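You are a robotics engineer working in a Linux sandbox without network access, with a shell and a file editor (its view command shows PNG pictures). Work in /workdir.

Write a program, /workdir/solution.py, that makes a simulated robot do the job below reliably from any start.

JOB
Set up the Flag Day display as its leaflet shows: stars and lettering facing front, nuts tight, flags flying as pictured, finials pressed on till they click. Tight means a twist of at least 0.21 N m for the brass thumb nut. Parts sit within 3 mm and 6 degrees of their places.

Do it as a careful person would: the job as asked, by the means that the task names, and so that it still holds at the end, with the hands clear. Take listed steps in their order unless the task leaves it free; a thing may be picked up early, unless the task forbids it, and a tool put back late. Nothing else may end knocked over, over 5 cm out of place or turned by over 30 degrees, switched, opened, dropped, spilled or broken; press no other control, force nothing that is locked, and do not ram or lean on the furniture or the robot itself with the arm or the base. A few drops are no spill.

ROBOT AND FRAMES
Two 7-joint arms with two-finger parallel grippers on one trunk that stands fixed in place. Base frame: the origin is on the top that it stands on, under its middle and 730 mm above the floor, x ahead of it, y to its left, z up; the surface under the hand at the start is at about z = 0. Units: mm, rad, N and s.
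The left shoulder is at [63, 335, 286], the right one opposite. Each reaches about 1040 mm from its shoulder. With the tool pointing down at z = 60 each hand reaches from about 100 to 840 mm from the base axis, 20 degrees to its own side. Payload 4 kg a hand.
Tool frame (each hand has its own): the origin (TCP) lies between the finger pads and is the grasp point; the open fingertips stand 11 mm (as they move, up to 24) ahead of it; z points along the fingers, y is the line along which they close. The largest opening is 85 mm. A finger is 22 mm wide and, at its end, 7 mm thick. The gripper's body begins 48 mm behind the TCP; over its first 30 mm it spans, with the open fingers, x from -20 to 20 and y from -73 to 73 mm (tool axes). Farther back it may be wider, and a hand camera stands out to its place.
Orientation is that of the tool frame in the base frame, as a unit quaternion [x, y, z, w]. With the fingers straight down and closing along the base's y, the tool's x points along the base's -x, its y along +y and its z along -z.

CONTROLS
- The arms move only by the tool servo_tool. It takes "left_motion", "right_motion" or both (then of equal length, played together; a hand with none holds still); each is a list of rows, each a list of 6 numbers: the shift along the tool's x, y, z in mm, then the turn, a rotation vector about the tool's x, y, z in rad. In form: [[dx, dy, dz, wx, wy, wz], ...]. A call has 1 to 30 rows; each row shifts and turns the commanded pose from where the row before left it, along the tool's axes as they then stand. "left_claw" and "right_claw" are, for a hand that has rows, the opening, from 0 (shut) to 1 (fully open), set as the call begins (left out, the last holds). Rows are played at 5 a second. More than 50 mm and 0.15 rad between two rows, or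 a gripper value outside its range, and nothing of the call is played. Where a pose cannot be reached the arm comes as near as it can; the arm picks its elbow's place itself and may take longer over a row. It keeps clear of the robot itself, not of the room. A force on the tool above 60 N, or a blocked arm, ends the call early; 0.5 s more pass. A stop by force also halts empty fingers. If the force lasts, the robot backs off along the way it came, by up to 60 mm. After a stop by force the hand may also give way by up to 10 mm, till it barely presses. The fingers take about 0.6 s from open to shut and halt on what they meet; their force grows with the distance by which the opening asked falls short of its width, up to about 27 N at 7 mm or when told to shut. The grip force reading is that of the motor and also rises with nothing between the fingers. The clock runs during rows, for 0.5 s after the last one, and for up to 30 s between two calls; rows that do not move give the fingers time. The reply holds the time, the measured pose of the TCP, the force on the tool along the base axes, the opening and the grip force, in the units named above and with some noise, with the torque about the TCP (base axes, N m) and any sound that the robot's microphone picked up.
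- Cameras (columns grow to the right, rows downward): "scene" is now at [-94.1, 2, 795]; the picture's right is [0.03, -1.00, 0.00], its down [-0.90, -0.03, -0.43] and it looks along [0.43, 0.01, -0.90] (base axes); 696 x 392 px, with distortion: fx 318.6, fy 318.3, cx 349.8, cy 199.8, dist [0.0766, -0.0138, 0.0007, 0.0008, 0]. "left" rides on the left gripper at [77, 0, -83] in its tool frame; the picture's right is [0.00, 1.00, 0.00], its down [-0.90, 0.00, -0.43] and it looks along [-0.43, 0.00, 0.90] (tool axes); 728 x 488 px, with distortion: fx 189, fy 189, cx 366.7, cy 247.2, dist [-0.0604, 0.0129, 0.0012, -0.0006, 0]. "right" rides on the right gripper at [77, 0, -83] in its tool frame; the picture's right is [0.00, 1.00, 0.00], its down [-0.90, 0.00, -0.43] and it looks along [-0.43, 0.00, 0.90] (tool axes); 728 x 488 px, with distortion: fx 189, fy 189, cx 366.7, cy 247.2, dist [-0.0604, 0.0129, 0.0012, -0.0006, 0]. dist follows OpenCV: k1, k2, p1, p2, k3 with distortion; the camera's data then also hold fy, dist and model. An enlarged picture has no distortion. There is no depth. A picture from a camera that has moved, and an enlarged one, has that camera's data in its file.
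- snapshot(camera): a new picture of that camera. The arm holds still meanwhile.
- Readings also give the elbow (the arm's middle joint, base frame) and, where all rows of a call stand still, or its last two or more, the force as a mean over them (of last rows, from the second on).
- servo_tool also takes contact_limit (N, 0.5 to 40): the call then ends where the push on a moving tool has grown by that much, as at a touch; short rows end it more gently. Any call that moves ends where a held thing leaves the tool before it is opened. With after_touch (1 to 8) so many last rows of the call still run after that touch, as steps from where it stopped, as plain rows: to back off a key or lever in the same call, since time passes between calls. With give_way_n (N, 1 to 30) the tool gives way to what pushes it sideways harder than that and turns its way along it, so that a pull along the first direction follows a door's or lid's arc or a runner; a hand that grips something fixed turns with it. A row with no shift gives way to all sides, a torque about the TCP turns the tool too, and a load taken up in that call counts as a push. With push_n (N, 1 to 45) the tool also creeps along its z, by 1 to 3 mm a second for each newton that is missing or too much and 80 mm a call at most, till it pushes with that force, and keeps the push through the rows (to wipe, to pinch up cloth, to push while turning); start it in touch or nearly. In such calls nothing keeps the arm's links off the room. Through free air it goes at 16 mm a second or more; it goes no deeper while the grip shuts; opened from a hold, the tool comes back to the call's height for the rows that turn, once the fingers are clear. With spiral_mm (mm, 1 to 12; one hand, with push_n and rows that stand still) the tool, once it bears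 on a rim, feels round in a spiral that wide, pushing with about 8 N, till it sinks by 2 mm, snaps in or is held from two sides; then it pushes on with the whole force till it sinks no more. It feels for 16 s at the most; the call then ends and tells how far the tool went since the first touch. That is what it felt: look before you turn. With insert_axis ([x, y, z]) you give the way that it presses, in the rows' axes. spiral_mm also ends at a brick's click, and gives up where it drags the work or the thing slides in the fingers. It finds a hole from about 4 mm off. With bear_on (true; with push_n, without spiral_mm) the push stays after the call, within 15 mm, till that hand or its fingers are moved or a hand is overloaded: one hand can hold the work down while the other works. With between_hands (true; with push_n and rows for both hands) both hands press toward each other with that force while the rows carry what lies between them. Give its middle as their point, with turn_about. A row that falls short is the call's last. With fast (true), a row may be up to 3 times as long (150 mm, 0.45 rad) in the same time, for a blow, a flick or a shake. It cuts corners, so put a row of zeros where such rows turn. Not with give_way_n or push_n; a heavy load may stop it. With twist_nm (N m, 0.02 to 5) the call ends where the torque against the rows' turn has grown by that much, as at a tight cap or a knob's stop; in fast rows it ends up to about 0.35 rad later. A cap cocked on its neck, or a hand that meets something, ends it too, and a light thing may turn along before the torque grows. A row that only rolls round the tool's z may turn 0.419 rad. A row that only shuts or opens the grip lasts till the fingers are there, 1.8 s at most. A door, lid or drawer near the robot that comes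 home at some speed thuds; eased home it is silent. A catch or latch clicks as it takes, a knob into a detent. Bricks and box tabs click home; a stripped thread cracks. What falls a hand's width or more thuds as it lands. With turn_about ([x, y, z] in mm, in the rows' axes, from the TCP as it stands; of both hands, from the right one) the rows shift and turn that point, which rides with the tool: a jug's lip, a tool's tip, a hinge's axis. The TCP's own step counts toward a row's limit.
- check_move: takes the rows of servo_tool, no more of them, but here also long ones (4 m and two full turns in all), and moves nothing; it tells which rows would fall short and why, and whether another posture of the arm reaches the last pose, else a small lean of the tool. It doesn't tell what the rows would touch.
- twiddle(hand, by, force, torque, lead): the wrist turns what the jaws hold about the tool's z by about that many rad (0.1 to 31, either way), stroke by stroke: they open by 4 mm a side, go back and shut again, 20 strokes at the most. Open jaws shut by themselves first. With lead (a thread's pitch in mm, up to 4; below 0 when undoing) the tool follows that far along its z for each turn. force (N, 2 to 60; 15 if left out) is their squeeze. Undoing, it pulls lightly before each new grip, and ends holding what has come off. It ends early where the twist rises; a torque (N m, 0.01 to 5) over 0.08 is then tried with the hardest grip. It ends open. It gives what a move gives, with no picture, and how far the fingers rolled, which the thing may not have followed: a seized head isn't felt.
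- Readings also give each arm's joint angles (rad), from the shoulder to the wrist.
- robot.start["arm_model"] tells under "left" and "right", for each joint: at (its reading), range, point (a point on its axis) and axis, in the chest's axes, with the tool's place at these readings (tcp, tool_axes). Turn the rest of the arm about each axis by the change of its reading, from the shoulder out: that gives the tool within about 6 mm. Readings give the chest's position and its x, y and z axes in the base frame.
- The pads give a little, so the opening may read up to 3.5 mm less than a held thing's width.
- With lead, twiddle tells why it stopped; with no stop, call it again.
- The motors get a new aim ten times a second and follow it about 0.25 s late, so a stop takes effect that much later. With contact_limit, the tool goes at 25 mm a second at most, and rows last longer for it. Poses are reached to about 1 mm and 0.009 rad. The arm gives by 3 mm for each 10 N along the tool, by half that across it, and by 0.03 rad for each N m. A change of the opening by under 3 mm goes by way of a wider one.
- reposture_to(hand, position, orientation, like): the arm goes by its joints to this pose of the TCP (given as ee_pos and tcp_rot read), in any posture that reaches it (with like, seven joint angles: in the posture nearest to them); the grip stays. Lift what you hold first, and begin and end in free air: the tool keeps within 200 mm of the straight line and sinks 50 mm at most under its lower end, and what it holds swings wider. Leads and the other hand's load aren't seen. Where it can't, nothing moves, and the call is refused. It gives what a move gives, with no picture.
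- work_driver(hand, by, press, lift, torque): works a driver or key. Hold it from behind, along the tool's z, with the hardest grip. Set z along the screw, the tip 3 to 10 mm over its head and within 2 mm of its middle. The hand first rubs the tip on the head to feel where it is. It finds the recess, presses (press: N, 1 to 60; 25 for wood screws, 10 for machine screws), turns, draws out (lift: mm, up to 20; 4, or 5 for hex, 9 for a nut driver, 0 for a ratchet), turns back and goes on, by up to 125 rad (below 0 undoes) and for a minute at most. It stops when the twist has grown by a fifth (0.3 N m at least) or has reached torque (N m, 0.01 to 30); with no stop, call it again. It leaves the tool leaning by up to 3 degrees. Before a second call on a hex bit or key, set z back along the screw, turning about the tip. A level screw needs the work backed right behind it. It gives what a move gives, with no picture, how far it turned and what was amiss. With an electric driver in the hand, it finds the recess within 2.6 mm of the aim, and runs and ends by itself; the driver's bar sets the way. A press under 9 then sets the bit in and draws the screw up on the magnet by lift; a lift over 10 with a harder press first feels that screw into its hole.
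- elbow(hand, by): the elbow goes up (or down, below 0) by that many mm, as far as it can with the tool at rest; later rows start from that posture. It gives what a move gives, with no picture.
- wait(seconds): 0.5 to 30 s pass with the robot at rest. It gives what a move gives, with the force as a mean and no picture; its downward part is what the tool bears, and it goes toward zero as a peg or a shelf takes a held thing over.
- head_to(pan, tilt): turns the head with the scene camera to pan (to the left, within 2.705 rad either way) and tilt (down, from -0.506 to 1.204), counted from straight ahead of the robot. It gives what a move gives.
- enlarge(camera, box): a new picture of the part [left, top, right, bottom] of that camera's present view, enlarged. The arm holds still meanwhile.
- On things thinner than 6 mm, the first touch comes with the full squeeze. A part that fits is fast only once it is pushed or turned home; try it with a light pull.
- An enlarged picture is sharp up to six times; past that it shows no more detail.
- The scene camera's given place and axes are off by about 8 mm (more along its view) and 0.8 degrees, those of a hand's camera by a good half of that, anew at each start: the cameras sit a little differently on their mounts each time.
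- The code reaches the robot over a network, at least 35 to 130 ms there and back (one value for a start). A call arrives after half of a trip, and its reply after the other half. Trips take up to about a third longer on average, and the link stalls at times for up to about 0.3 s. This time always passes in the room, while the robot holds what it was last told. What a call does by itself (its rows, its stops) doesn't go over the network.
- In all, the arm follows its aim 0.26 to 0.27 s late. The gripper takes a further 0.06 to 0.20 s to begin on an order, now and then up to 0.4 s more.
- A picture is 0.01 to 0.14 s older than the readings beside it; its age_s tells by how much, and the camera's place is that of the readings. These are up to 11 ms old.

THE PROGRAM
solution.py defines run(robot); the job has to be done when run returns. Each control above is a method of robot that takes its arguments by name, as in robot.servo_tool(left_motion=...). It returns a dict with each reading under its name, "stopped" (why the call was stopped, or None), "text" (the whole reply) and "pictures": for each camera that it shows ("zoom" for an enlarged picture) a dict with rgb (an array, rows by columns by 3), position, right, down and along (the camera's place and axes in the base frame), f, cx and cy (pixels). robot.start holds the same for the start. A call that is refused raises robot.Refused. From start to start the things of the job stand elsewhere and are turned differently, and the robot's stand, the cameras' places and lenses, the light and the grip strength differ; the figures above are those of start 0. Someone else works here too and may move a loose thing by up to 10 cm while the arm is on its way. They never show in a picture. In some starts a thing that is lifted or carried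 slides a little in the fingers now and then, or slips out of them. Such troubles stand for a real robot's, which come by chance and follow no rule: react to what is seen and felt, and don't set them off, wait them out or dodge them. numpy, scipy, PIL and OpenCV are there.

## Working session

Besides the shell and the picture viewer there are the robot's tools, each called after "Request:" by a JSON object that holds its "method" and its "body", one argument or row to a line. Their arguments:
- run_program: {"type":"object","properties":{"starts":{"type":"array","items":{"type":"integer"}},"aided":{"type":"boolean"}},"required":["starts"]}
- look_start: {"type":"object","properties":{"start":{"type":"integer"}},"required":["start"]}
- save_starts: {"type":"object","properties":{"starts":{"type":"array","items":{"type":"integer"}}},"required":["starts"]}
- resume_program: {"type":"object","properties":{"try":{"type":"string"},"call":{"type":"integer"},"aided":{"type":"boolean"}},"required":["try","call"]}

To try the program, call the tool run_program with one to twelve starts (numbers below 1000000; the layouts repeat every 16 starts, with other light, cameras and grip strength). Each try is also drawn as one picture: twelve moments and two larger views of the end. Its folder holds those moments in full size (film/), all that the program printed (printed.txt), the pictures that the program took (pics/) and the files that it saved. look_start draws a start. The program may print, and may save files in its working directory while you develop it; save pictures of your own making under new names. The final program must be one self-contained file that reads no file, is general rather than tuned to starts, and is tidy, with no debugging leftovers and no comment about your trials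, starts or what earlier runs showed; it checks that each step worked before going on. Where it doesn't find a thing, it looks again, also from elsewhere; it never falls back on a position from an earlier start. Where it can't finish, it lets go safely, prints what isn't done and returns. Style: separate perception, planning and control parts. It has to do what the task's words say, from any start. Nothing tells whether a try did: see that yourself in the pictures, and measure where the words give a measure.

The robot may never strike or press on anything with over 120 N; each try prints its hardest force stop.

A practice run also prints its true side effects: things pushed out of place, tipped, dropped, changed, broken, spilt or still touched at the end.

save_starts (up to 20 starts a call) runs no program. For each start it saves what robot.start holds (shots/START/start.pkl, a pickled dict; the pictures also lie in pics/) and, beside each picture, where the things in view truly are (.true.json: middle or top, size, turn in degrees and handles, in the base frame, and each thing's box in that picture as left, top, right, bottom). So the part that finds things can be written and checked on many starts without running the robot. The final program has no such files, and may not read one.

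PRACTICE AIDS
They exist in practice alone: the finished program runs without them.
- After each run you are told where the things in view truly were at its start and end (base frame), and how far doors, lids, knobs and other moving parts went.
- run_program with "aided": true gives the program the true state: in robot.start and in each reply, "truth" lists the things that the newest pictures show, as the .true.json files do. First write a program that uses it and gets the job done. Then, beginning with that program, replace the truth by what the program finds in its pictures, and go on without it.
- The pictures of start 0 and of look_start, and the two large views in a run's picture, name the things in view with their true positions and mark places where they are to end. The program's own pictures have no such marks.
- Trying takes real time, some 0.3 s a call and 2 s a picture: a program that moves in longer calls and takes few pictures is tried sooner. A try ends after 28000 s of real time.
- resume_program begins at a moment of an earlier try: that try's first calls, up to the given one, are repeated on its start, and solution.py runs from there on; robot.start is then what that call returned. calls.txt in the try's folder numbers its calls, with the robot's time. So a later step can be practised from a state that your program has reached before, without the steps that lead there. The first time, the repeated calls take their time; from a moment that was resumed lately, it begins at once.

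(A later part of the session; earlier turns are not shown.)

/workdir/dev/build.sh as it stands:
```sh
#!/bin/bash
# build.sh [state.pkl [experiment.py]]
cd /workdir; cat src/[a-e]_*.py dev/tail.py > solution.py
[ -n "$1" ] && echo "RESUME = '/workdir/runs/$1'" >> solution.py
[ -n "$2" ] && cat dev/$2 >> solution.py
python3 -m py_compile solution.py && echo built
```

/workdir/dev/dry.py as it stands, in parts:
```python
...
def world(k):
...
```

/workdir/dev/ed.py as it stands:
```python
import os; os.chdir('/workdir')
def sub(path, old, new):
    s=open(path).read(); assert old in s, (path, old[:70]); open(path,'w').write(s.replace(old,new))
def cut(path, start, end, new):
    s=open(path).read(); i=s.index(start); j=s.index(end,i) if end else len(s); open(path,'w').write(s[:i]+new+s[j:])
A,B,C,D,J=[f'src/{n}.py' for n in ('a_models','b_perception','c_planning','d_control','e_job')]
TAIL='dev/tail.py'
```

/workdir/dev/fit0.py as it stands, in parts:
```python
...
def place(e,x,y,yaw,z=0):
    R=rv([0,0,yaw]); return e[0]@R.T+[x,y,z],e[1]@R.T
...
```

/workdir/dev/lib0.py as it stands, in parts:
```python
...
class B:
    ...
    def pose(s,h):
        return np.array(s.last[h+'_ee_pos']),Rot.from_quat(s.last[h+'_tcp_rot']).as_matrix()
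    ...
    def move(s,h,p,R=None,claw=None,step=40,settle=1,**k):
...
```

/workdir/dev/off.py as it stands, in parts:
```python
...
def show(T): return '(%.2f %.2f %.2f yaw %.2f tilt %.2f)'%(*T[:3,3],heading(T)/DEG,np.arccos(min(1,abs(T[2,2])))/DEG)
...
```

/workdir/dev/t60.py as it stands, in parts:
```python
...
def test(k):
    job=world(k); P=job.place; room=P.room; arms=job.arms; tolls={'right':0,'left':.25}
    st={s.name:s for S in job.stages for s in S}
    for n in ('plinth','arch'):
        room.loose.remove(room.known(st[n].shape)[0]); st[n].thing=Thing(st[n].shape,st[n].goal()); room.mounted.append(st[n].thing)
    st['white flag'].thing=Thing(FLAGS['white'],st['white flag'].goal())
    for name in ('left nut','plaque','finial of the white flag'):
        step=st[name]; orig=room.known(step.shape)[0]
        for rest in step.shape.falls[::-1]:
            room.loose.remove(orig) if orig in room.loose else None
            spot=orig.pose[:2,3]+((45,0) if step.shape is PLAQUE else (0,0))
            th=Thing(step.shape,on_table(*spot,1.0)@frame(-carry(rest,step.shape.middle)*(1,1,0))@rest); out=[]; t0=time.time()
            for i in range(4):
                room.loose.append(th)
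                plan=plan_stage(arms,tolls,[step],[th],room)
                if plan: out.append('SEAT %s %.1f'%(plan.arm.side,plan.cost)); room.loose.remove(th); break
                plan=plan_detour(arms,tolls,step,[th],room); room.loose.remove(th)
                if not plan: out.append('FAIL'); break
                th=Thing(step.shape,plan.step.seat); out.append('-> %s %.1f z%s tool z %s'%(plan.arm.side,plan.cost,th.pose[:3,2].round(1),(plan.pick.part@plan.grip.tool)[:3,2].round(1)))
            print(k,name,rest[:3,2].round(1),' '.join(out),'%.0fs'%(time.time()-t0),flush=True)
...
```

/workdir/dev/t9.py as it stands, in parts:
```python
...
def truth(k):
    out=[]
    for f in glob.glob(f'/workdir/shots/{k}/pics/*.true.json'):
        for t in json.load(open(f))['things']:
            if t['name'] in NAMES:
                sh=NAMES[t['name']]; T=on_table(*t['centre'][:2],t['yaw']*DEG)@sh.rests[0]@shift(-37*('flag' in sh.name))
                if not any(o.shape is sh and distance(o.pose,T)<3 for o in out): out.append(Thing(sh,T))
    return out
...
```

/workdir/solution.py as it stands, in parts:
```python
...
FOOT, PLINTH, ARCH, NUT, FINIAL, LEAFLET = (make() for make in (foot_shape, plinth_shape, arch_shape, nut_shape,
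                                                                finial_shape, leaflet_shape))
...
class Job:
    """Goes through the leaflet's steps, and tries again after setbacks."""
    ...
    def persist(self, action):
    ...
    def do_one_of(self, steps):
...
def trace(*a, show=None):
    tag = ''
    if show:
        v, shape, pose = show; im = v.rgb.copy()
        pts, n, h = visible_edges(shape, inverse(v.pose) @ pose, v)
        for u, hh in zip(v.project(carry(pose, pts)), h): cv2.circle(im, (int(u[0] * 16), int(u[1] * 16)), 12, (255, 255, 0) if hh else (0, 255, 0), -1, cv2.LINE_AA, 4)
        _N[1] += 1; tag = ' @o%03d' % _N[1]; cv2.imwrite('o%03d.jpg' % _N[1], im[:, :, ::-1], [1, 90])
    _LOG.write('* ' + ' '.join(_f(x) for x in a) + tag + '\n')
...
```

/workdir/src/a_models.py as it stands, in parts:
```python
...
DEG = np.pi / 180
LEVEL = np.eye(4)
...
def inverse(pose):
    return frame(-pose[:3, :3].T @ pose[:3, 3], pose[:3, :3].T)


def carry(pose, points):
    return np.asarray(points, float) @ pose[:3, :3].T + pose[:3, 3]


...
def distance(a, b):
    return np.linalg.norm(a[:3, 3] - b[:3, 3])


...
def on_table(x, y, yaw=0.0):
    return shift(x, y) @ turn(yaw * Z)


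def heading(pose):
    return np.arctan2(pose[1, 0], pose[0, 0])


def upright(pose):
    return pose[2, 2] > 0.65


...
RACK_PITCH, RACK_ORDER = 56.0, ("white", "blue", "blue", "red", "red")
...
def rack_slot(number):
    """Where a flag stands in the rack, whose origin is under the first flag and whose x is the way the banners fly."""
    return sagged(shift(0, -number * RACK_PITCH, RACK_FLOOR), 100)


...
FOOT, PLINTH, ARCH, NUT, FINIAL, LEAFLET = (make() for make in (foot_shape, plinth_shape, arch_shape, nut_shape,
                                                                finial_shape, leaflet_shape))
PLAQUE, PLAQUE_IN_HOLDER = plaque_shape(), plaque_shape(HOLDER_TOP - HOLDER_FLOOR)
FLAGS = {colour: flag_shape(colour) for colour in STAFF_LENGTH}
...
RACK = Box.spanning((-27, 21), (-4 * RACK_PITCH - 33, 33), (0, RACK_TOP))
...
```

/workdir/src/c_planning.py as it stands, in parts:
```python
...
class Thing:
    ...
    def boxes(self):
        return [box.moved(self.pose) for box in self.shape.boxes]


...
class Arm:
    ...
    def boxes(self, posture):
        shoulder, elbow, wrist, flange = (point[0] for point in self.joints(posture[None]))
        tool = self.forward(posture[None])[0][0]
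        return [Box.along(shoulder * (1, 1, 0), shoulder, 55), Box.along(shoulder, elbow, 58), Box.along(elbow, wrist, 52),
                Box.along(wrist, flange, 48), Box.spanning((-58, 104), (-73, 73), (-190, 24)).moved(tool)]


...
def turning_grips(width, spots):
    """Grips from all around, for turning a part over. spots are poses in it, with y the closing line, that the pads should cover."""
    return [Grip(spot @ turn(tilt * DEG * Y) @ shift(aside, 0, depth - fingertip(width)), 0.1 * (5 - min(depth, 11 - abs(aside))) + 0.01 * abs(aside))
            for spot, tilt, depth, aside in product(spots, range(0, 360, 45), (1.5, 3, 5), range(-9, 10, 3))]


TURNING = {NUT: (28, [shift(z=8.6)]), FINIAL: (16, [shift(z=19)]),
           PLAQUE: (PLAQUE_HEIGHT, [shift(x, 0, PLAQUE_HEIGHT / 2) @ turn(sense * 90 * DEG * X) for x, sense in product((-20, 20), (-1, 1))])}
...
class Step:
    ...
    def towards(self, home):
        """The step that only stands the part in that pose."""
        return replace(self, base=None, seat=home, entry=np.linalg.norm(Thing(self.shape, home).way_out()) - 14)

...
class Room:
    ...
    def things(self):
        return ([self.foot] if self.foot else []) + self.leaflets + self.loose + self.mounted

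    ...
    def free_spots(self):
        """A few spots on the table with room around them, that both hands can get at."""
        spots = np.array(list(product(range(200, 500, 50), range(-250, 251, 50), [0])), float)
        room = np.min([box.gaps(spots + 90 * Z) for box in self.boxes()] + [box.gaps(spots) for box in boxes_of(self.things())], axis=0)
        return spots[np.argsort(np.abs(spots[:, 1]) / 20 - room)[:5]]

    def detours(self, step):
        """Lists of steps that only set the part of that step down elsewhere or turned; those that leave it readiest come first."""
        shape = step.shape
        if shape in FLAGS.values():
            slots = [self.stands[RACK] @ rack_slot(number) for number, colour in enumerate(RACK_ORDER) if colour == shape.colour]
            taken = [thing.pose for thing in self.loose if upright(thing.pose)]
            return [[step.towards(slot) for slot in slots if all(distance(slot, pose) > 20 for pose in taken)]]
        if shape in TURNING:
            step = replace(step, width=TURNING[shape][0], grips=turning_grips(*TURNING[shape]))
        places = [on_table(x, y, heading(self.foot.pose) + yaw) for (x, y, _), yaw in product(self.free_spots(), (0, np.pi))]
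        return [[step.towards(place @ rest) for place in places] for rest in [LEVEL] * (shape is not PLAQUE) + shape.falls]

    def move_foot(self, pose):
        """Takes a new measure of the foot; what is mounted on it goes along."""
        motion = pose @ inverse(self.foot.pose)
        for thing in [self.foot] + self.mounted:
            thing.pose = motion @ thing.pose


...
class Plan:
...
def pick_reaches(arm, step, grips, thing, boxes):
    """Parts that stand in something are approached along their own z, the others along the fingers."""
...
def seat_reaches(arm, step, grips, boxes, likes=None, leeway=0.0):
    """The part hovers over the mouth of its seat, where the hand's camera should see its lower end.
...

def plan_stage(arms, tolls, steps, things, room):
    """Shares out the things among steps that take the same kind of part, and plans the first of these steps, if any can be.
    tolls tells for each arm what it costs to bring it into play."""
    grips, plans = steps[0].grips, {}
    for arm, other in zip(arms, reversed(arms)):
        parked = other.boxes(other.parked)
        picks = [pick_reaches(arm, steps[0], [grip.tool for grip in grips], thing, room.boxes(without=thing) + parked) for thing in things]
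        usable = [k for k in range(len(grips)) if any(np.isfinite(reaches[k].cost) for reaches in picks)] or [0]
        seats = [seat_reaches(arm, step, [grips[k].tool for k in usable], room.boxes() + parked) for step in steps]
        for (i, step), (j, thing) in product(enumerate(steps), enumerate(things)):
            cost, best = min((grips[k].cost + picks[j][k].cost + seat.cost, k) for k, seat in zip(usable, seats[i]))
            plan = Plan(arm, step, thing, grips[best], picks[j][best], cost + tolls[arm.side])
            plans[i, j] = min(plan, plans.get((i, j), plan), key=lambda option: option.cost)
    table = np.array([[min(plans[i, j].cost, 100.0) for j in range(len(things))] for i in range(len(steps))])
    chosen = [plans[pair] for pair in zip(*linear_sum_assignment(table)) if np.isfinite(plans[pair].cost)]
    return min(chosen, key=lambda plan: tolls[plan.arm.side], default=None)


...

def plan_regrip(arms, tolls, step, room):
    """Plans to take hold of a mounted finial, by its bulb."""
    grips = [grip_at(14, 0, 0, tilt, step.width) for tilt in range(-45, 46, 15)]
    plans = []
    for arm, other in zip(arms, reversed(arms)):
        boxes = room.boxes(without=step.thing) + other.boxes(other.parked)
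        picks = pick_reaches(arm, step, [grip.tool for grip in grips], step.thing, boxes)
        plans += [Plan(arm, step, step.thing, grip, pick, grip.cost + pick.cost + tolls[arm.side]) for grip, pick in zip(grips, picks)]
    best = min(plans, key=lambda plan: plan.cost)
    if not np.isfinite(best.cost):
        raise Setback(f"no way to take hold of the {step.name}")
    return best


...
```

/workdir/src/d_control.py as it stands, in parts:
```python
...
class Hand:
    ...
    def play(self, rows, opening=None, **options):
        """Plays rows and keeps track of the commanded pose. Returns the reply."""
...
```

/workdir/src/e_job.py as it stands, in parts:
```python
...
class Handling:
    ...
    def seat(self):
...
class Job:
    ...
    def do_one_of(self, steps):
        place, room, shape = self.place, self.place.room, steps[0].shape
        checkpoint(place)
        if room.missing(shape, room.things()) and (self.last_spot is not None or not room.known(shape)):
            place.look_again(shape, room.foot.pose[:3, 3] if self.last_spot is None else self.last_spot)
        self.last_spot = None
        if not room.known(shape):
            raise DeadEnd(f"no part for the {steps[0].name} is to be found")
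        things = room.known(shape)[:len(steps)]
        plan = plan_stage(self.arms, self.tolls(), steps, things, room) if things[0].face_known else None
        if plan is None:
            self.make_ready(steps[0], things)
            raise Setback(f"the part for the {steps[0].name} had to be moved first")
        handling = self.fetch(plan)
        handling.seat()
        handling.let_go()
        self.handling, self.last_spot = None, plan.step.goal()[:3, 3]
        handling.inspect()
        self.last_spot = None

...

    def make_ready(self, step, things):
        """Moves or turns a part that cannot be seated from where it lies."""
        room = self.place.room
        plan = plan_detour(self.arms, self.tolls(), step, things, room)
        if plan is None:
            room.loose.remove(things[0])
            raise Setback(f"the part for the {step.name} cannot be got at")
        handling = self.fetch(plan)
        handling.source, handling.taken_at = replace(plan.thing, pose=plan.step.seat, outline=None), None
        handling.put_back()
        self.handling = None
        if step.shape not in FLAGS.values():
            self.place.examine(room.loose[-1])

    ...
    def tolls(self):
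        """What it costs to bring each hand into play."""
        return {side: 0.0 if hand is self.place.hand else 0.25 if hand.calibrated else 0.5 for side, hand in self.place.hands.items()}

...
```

```bash
cd /workdir/dev; sed -i 's/@sh.rests\[0\]@/@(shift(z=RACK_FLOOR) if "flag" in sh.name else standing(sh)[1])@/' t9.py; cat t9.py | head -14; 
(timeout 500 python3 t60.py 0 3 > /tmp/a.txt 2>&1 &) ; timeout 500 python3 dry.py 0 7; timeout 300 python3 t60.py 7; cat /tmp/a.txt
```

```text
from off import *
import json
NAMES={'cast iron foot':FOOT,'red plinth':PLINTH,'starred arch':ARCH,'brass thumb nut':NUT,'flag day plaque':PLAQUE,'gilt finial':FINIAL,'red-staffed tin flag':FLAGS['red'],'blue-staffed tin flag':FLAGS['blue'],'white-staffed tin flag':FLAGS['white']}
def truth(k):
    out=[]
    for f in glob.glob(f'/workdir/shots/{k}/pics/*.true.json'):
        for t in json.load(open(f))['things']:
            if t['name'] in NAMES:
                sh=NAMES[t['name']]; T=on_table(*t['centre'][:2],t['yaw']*DEG)@(shift(z=RACK_FLOOR) if "flag" in sh.name else standing(sh)[1])@shift(-37*('flag' in sh.name))
                if not any(o.shape is sh and distance(o.pose,T)<3 for o in out): out.append(Thing(sh,T))
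    return out
if __name__=='__main__':
  for k in range(16):
    s=pickle.load(open(f'/workdir/shots/{k}/start.pkl','rb')); th=truth(k)
0 p:0.4 a:0.1 ln:0.1 rn:0.1 p:1.1/30 wf:0.1 rbf:0.7 lbf:0.2v rrf:0.9 lrf:0.7/33v flrf:0.4/30 frrf:0.2 flbf:0.0 frbf:0.1 fwf:0.1 30s
7 p:0.4 a:0.2 ln:0.1 rn:0.1 p:1.1/30 wf:0.1 rbf:0.3 lbf:0.1 rrf:0.4 lrf:0.3v frrf:0.6/30 flbf:0.3/30 frbf:0.1 fwf:0.1 flrf@L:0.5 29s
7 left nut [ 0.  0. -1.] -> right 0.6 z[0.2 1.  0. ] tool z [-0.  -0.7 -0.7] -> right 0.0 z[0.2 1.  0. ] tool z [ 0. -0. -1.] -> right 0.0 z[0.2 1.  0. ] tool z [ 0. -0. -1.] -> right 0.0 z[0.2 1.  0. ] tool z [ 0. -0. -1.] 16s
7 left nut [1. 0. 0.] -> right 0.0 z[0.2 1.  0. ] tool z [ 0. -0. -1.] -> right 0.0 z[0.2 1.  0. ] tool z [ 0. -0. -1.] -> right 0.0 z[0.2 1.  0. ] tool z [ 0. -0. -1.] -> right 0.0 z[0.2 1.  0. ] tool z [ 0. -0. -1.] 18s
7 plaque [0. 1. 0.] FAIL 1s
7 plaque [ 0. -1.  0.] FAIL 1s
7 plaque [-1.  0.  0.] SEAT right 1.2 0s
7 plaque [1. 0. 0.] -> right 0.0 z[0.2 1.  0. ] tool z [-0.  0. -1.] SEAT left 1.5 1s
7 finial of the white flag [1. 0. 0.] SEAT right 0.7 0s
0 left nut [ 0.  0. -1.] -> right 0.5 z[0.2 1.  0. ] tool z [ 0.6 -0.4 -0.7] -> left 0.5 z[0. 0. 1.] tool z [-0.1 -0.7 -0.7] SEAT right 0.1 7s
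0 left nut [1. 0. 0.] -> right 0.0 z[0.2 1.  0. ] tool z [ 0. -0. -1.] -> right 0.0 z[0.2 1.  0. ] tool z [ 0. -0. -1.] -> left 0.5 z[0. 0. 1.] tool z [-0.1 -0.7 -0.7] SEAT right 0.1 14s
0 plaque [0. 1. 0.] FAIL 1s
0 plaque [ 0. -1.  0.] FAIL 1s
0 plaque [-1.  0.  0.] SEAT left 1.5 0s
0 plaque [1. 0. 0.] -> right 0.1 z[0.2 1.  0. ] tool z [ 0.6 -0.4 -0.7] SEAT left 1.3 1s
0 finial of the white flag [1. 0. 0.] SEAT left 0.9 0s
3 left nut [ 0.  0. -1.] -> left 0.9 z[0.1 1.  0. ] tool z [-0.  -0.7 -0.7] -> left 0.7 z[0. 0. 1.] tool z [-0.  -0.7 -0.7] SEAT right 0.1 6s
3 left nut [1. 0. 0.] -> left 1.4 z[0. 0. 1.] tool z [-0.4 -0.6 -0.7] SEAT right 0.1 2s
3 plaque [0. 1. 0.] -> right 0.5 z[-1.   0.1  0. ] tool z [-0.  0. -1.] -> left 1.8 z[0.1 1.  0. ] tool z [-0.  -0.7 -0.7] SEAT left 1.6 4s
3 plaque [ 0. -1.  0.] -> right 0.5 z[ 1.  -0.1  0. ] tool z [ 0. -0. -1.] -> right 1.2 z[-0.1 -1.   0. ] tool z [ 0.   0.7 -0.7] -> right 0.0 z[-0.1 -1.   0. ] tool z [-0. -0. -1.] -> right 0.0 z[-0.1 -1.   0. ] tool z [-0. -0. -1.] 5s
3 plaque [-1.  0.  0.] SEAT left 2.0 0s
3 plaque [1. 0. 0.] -> right 0.1 z[0.1 1.  0. ] tool z [-0.  0. -1.] SEAT right 1.6 2s
3 finial of the white flag [1. 0. 0.] SEAT left 1.4 0s
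```

```bash
cd /workdir/dev; cat > /tmp/e.py <<'E'
from ed import *
cut(C,'def plan_stage(','def plan_regrip(','''def plan_all(arms, tolls, steps, things, room):
    """The best plan for each of the steps, which take the same kind of part, with each of the things; and their costs.
    tolls tells for each arm what it costs to bring it into play."""
    grips = steps[0].grips
    plans, least = {}, np.full((len(steps), len(things)), np.inf)
    for arm, other in zip(arms, reversed(arms)):
        parked = other.boxes(other.parked)
        picks = [pick_reaches(arm, steps[0], [grip.tool for grip in grips], thing, room.boxes(without=thing) + parked) for thing in things]
        to_pick = np.array([[tolls[arm.side] + grip.cost + pick.cost for grip, pick in zip(grips, row)] for row in picks])
        usable = np.flatnonzero(np.isfinite(to_pick).any(axis=0))
        for i, step in enumerate(steps if len(usable) else []):
            costs = to_pick[:, usable] + [seat.cost for seat in seat_reaches(arm, step, [grips[k].tool for k in usable], room.boxes() + parked)]
            for j in np.flatnonzero(costs.min(axis=1) < least[i]):
                best, least[i, j] = usable[costs[j].argmin()], costs[j].min()
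                plans[i, j] = Plan(arm, step, things[j], grips[best], picks[j][best], least[i, j])
    return plans, least


def plan_stage(arms, tolls, steps, things, room):
    """Shares out the things among the steps, and plans the first of these steps; None if none can be taken."""
    plans, costs = plan_all(arms, tolls, steps, things, room)
    chosen = [plans[pair] for pair in zip(*linear_sum_assignment(np.minimum(costs, 100))) if pair in plans]
    return min(chosen, key=lambda plan: tolls[plan.arm.side], default=None)


def plan_detour(arms, tolls, step, thing, room):
    """Plans the first of the moves that bring the thing to where it can be seated from; None if there are none."""
    moves = room.detours(step)
    stops = [Thing(step.shape, move.seat) for move in moves]
    if not moves:
        return None
    to_go = plan_all(arms, tolls, [step], stops, room)[1][0]
    plans, costs = plan_all(arms, tolls, moves, stops + [thing], room)
    for _ in range(2):
        to_go = np.minimum(to_go, (1.5 + costs[:, :-1] + to_go[:, None]).min(axis=0))
    total = costs[:, -1] + to_go
    return plans[total.argmin(), len(stops)] if np.isfinite(total.min()) else None


''')
cut(C,'    def detours(','    def move_foot(','''    def detours(self, step):
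        """Steps that only set the part of that step down elsewhere or turned."""
        shape = step.shape
        if shape in FLAGS.values():
            slots = [self.stands[RACK] @ rack_slot(number) for number, colour in enumerate(RACK_ORDER) if colour == shape.colour]
            taken = [thing.pose for thing in self.loose if upright(thing.pose)]
            return [step.towards(slot) for slot in slots if all(distance(slot, pose) > 20 for pose in taken)]
        if shape in TURNING:
            step = replace(step, width=TURNING[shape][0], grips=turning_grips(*TURNING[shape]))
        rests = {PLAQUE: PLAQUE.falls[:2], NUT: [LEVEL, NUT.falls[0]]}.get(shape, [LEVEL])
        return [step.towards(on_table(x, y, yaw) @ rest) for (x, y, _), rest in product(self.free_spots(), rests)
                for yaw in np.arange(0, shape.period + 1e-3 if rest is LEVEL and shape in TURNING else 6, np.pi / 2)]

''')
sub(J,'''plan = plan_detour(self.arms, self.tolls(), step, things, room)
        if plan is None:
            room.loose.remove(things[0])''','''plan = plan_detour(self.arms, self.tolls(), step, thing, room)
        if plan is None:
            room.loose.remove(thing)''')
sub(J,'def make_ready(self, step, things)','def make_ready(self, step, thing)')
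sub(J,'self.make_ready(steps[0], things)','self.make_ready(steps[0], things[0])')
E
python3 /tmp/e.py; sed -i 's/plan_detour(arms,tolls,step,\[th\],room)/plan_detour(arms,tolls,step,th,room)/; s/((45,0) if step.shape is PLAQUE else (0,0))/(orig.pose[:2,1]*-55 if step.shape is PLAQUE else 0)/; s/on_table(\*spot,1.0)/on_table(*spot,heading(orig.pose)+0.2)/' t60.py
(timeout 500 python3 t60.py 0 3 > /tmp/a.txt 2>&1 &) ; timeout 500 python3 t60.py 7 13; sleep 5; cat /tmp/a.txt
```

```text
Traceback (most recent call last):
  File "/workdir/dev/t60.py", line 23, in <module>
    for k in map(int,sys.argv[1:]): test(k)
                                    ~~~~^^^
  File "/workdir/dev/t60.py", line 19, in test
    plan=plan_detour(arms,tolls,step,th,room); room.loose.remove(th)
  File "src", line 1556, in plan_detour
TypeError: 'Thing' object is not subscriptableTraceback (most recent call last):
  File "/tmp/e.py", line 1, in <module>
    from ed import *
ModuleNotFoundError: No module named 'ed'
Traceback (most recent call last):
  File "/workdir/dev/t60.py", line 23, in <module>
    for k in map(int,sys.argv[1:]): test(k)
                                    ~~~~^^^
  File "/workdir/dev/t60.py", line 19, in test
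    plan=plan_detour(arms,tolls,step,th,room); room.loose.remove(th)
  File "src", line 1556, in plan_detour
TypeError: 'Thing' object is not subscriptable
```

```bash
cd /workdir/dev; PYTHONPATH=. python3 /tmp/e.py; 
(timeout 500 python3 t60.py 0 3 > /tmp/a.txt 2>&1 &) ; timeout 500 python3 t60.py 7 13; sleep 25; cat /tmp/a.txt
```

```text
7 left nut [ 0.  0. -1.] -> right 0.4 z[-1.  0.  0.] tool z [ 0.2 -0.7 -0.7] -> right 0.2 z[0. 0. 1.] tool z [ 0.7 -0.  -0.7] SEAT right 0.1 47s
7 left nut [1. 0. 0.] -> right 0.1 z[1. 0. 0.] tool z [ 0.5 -0.5 -0.7] -> right 0.2 z[0. 0. 1.] tool z [-0.7 -0.  -0.7] SEAT right 0.1 50s
7 plaque [0. 1. 0.] FAIL 27s
7 plaque [ 0. -1.  0.] FAIL 26s
7 plaque [-1.  0.  0.] SEAT right 1.2 0s
7 plaque [1. 0. 0.] SEAT right 1.2 0s
7 finial of the white flag [1. 0. 0.] FAIL 15s
13 left nut [ 0.  0. -1.] -> right 0.5 z[-1.  0.  0.] tool z [ 0.3 -0.7 -0.7] -> right 0.2 z[0. 0. 1.] tool z [ 0.7 -0.  -0.7] SEAT right 0.1 52s
13 left nut [1. 0. 0.] -> left 1.0 z[0. 0. 1.] tool z [ 0.7 -0.1 -0.7] SEAT right 0.1 25s
13 plaque [0. 1. 0.] FAIL 27s
13 plaque [ 0. -1.  0.] FAIL 27s
13 plaque [-1.  0.  0.] FAIL 27s
13 plaque [1. 0. 0.] SEAT right 1.2 0s
13 finial of the white flag [1. 0. 0.] SEAT left 0.9 0s
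0 left nut [ 0.  0. -1.] -> right 0.4 z[-1.  0.  0.] tool z [ 0.5 -0.5 -0.7] -> right 0.4 z[0. 0. 1.] tool z [ 0.7 -0.  -0.7] SEAT right 0.1 57s
0 left nut [1. 0. 0.] -> right 0.2 z[1. 0. 0.] tool z [ 0.  0. -1.] -> right 0.2 z[0. 0. 1.] tool z [-0.7  0.  -0.7] SEAT right 0.1 59s
0 plaque [0. 1. 0.] FAIL 31s
0 plaque [ 0. -1.  0.] FAIL 31s
0 plaque [-1.  0.  0.] SEAT left 1.8 0s
0 plaque [1. 0. 0.] SEAT right 1.1 0s
0 finial of the white flag [1. 0. 0.] SEAT left 1.4 0s
3 left nut [ 0.  0. -1.] -> left 1.2 z[0. 1. 0.] tool z [ 0.1 -0.7 -0.7] -> left 0.7 z[0. 0. 1.] tool z [ 0.  -0.7 -0.7] SEAT right 0.1 61s
3 left nut [1. 0. 0.] -> right 0.1 z[1. 0. 0.] tool z [ 0.  0. -1.] -> right 0.4 z[0. 0. 1.] tool z [-0.7  0.  -0.7] SEAT right 0.1 59s
3 plaque [0. 1. 0.] FAIL 28s
```

View /workdir/start0/pics/000_scene.png

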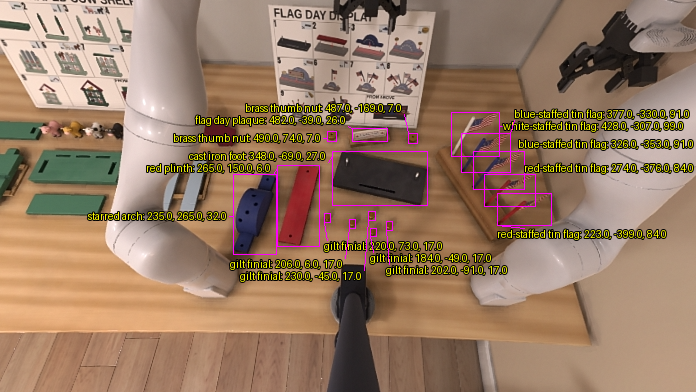

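```bash
cd /workdir/dev; cat > /tmp/t.py <<'E'
from dry import *
for k in (0,7,13):
    job=world(k); room=job.place.room
    inv=inverse(room.foot.pose)
    print(k,show(room.foot.pose),[(t.shape.name,carry(inv,t.pose[:3,3])[:2].round().tolist(),round(heading(inv@t.pose)/DEG)) for t in room.loose], [carry(inv,l.pose[:3,3]).round() for l in room.leaflets])
E
PYTHONPATH=. python3 /tmp/t.py
```

```text
Traceback (most recent call last):
  File "/tmp/t.py", line 1, in <module>
    from dry import *
  File "/workdir/dev/dry.py", line 1, in <module>
    from t9 import *
  File "/workdir/dev/t9.py", line 1, in <module>
    from off import *
  File "/workdir/dev/off.py", line 3, in <module>
    exec(compile(''.join(open(f).read() for f in sorted(glob.glob('/workdir/src/[a-e]_*.py'))),'src','exec'),G.__dict__)
    ~~~~^^^^^^^^^^^^^^^^^^^^^^^^^^^^^^^^^^^^^^^^^^^^^^^^^^^^^^^^^^^^^^^^^^^^^^^^^^^^^^^^^^^^^^^^^^^^^^^^^^^^^^^^^^^^^^^^
  File "src", line 11, in <module>
ModuleNotFoundError: No module named 'cv2'
```

```bash
cd /workdir/dev; PYTHONPATH=.:$PYTHONPATH python3 /tmp/t.py; grep -l "slipped\|left the\|thud" ../runs/*/log.txt | tr '\n' ' '; grep -n "SETBACK\|plan plaque\|seen plaque" ../runs/035_start101/log.txt | head -12
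```

```text
0 (348.00 -69.00 0.00 yaw -102.00 tilt 0.00) [('plinth', [-197.0, -127.0], 94), ('arch', [-303.0, -180.0], -89), ('red flag', [319.0, -75.0], 36), ('blue flag', [252.0, 16.0], 36), ('white flag', [186.0, 106.0], 36), ('blue flag', [219.0, 61.0], 36), ('red flag', [286.0, -30.0], 36), ('plaque', [-57.0, 125.0], 23), ('finial', [-112.0, -155.0], -48), ('finial', [15.0, -165.0], -101), ('finial', [-44.0, -154.0], -97), ('finial', [52.0, -138.0], -79), ('finial', [1.0, -120.0], -48), ('nut', [-169.0, 109.0], -74), ('nut', [69.0, 157.0], -67)] [array([-139.,  167.,    0.]), array([-848.,   42.,    0.])]
7 (343.00 -369.00 0.00 yaw -100.00 tilt 0.00) [('plinth', [-261.0, -62.0], 97), ('arch', [-369.0, -224.0], 112), ('red flag', [282.0, -87.0], 18), ('blue flag', [247.0, 20.0], 18), ('white flag', [212.0, 127.0], 18), ('blue flag', [229.0, 74.0], 18), ('red flag', [264.0, -33.0], 18), ('plaque', [-77.0, 118.0], 6), ('finial', [-149.0, -83.0], -54), ('finial', [-201.0, -28.0], -72), ('finial', [-2.0, -107.0], -62), ('finial', [41.0, -141.0], 91), ('finial', [129.0, -79.0], -92), ('nut', [-194.0, 105.0], 42), ('nut', [79.0, 131.0], -78)] [array([-109.,  196.,    0.]), array([-864.,  104.,    0.])]
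13 (344.00 -234.00 0.00 yaw -100.00 tilt 0.00) [('plinth', [-196.0, -116.0], 103), ('arch', [-286.0, -168.0], -90), ('red flag', [248.0, -84.0], -20), ('blue flag', [288.0, 22.0], -20), ('white flag', [327.0, 126.0], -20), ('blue flag', [307.0, 74.0], -20), ('red flag', [267.0, -32.0], -20), ('plaque', [-16.0, 139.0], -1), ('finial', [27.0, -172.0], -113), ('finial', [-18.0, -158.0], -164), ('finial', [29.0, -123.0], -59), ('finial', [70.0, -108.0], -40), ('finial', [163.0, -123.0], -113), ('nut', [-138.0, 106.0], -99), ('nut', [80.0, 165.0], -52)] [array([ 38., 185.,   0.]), array([-487.,  311.,    0.])]
../runs/030_start1/log.txt ../runs/031_start15/log.txt ../runs/034_start13/log.txt ../runs/034_start14/log.txt ../runs/034_start2/log.txt ../runs/034_start7/log.txt ../runs/035_start101/log.txt ../runs/035_start102/log.txt ../runs/035_start103/log.txt ../runs/035_start104/log.txt ../runs/035_start105/log.txt ../runs/035_start106/log.txt ../runs/035_start107/log.txt ../runs/039_start115/log.txt ../runs/039_start117/log.txt ../runs/039_start120/log.txt ../runs/039_start124/log.txt 24:* seen plaque <481.79 -23.96 5.00 | 0.00 0.00 108.88> fit[sup 1.00/1.00 n 50 v [0.23 1.15 0.  ] mr [ 0.   0.  15.4] sd [0.2  0.47 0.  ]]
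31:* seen plaque <480.65 -23.75 5.00 | 0.00 0.00 109.14> fit[sup 0.99/0.96 n 67 v [-0.28  0.26  0.  ] mr [ 0.  0. 20.] sd [0.13 0.25 0.  ]]
38:* seen plaque <482.33 -24.15 5.00 | 0.00 0.00 108.86> fit[sup 1.00/1.00 n 40 v [ 0.59 -0.14  0.  ] mr [ 0.   0.  15.1] sd [0.43 0.95 0.  ]]
50:* seen plaque <547.04 51.62 5.00 | 0.00 0.00 93.42> fit[sup 0.89/0.33 n 31 v [0.29 5.61 0.  ] mr [  0.    0.  -44.9] sd [0.33 0.59 0.  ]]
51:* seen plaque <481.69 -23.67 5.00 | 0.00 0.00 109.04> fit[sup 1.00/1.00 n 57 v [ 0.32 -0.22  0.  ] mr [ 0.   0.  18.2] sd [0.16 0.28 0.  ]]
52:* seen plaque <522.97 -351.34 5.00 | 0.00 0.00 120.62> fit[sup 1.00/1.00 n 17 v [0.34 0.47 0.  ] mr [ 0.   0.  10.8] sd [1.14 1.51 0.  ]]
59:* seen plaque <480.25 -23.21 5.00 | 0.00 0.00 109.10> fit[sup 0.95/0.86 n 18 v [ 0.75 -0.73  0.  ] mr [ 0.   0.  19.2] sd [0.73 0.94 0.  ]]
288:* plan plaque right 1.04 <-50.17 0.00 55.08 | 180.00 30.00 180.00>
378:* SETBACK the plaque cannot be seated
391:* plan plaque right 1.04 <-50.17 0.00 55.08 | 180.00 30.00 180.00>
402:* SETBACK the right arm did not get across: stopped (right hand): the held thing left the tool; the commanded pose is now the measured one
406:* plan plaque right 1.04 <-50.17 0.00 55.08 | 180.00 30.00 180.00>
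```

```bash
cd /workdir/dev; sed -i 's/np.argsort(np.abs(spots\[:, 1\]) \/ 20 - room)\[:5\]/np.argsort(np.abs(spots[:, 1]) \/ 20 - room)[:4]/' ../src/c_planning.py
cat > x4.py <<'E'
def _run(robot):
    job = Job(robot); job.persist(job.place.survey); job.foot.thing = job.place.room.foot
    rng = np.random.default_rng(int(abs(job.foot.thing.pose[1, 3]) // 5) + SEED)
    def one(steps, drop=True):
        for s in steps:
            if drop: DROP[s.name] = (rng.uniform(0, 50) + 30 * (s.shape in (NUT, FINIAL, ARCH)), rng.uniform(-0.15, 0.15))
        try:
            while todo := [s for s in steps if s.thing is None]: job.persist(lambda: job.do_one_of(todo))
            return True
        except (Setback, DeadEnd) as e: trace('STOPPED', e); print('FAILED', steps[0].name, e)
    S = job.stages
    if not (one(S[0], False) and one(S[1])): return
    one(S[2]); one(S[3])
    if one(S[4], False): one([s for s in S[7] if 'white' in s.name]); one(S[5], False)
SEED = 0
E
./build.sh; cat x4.py >> ../solution.py
```

```text
built
```

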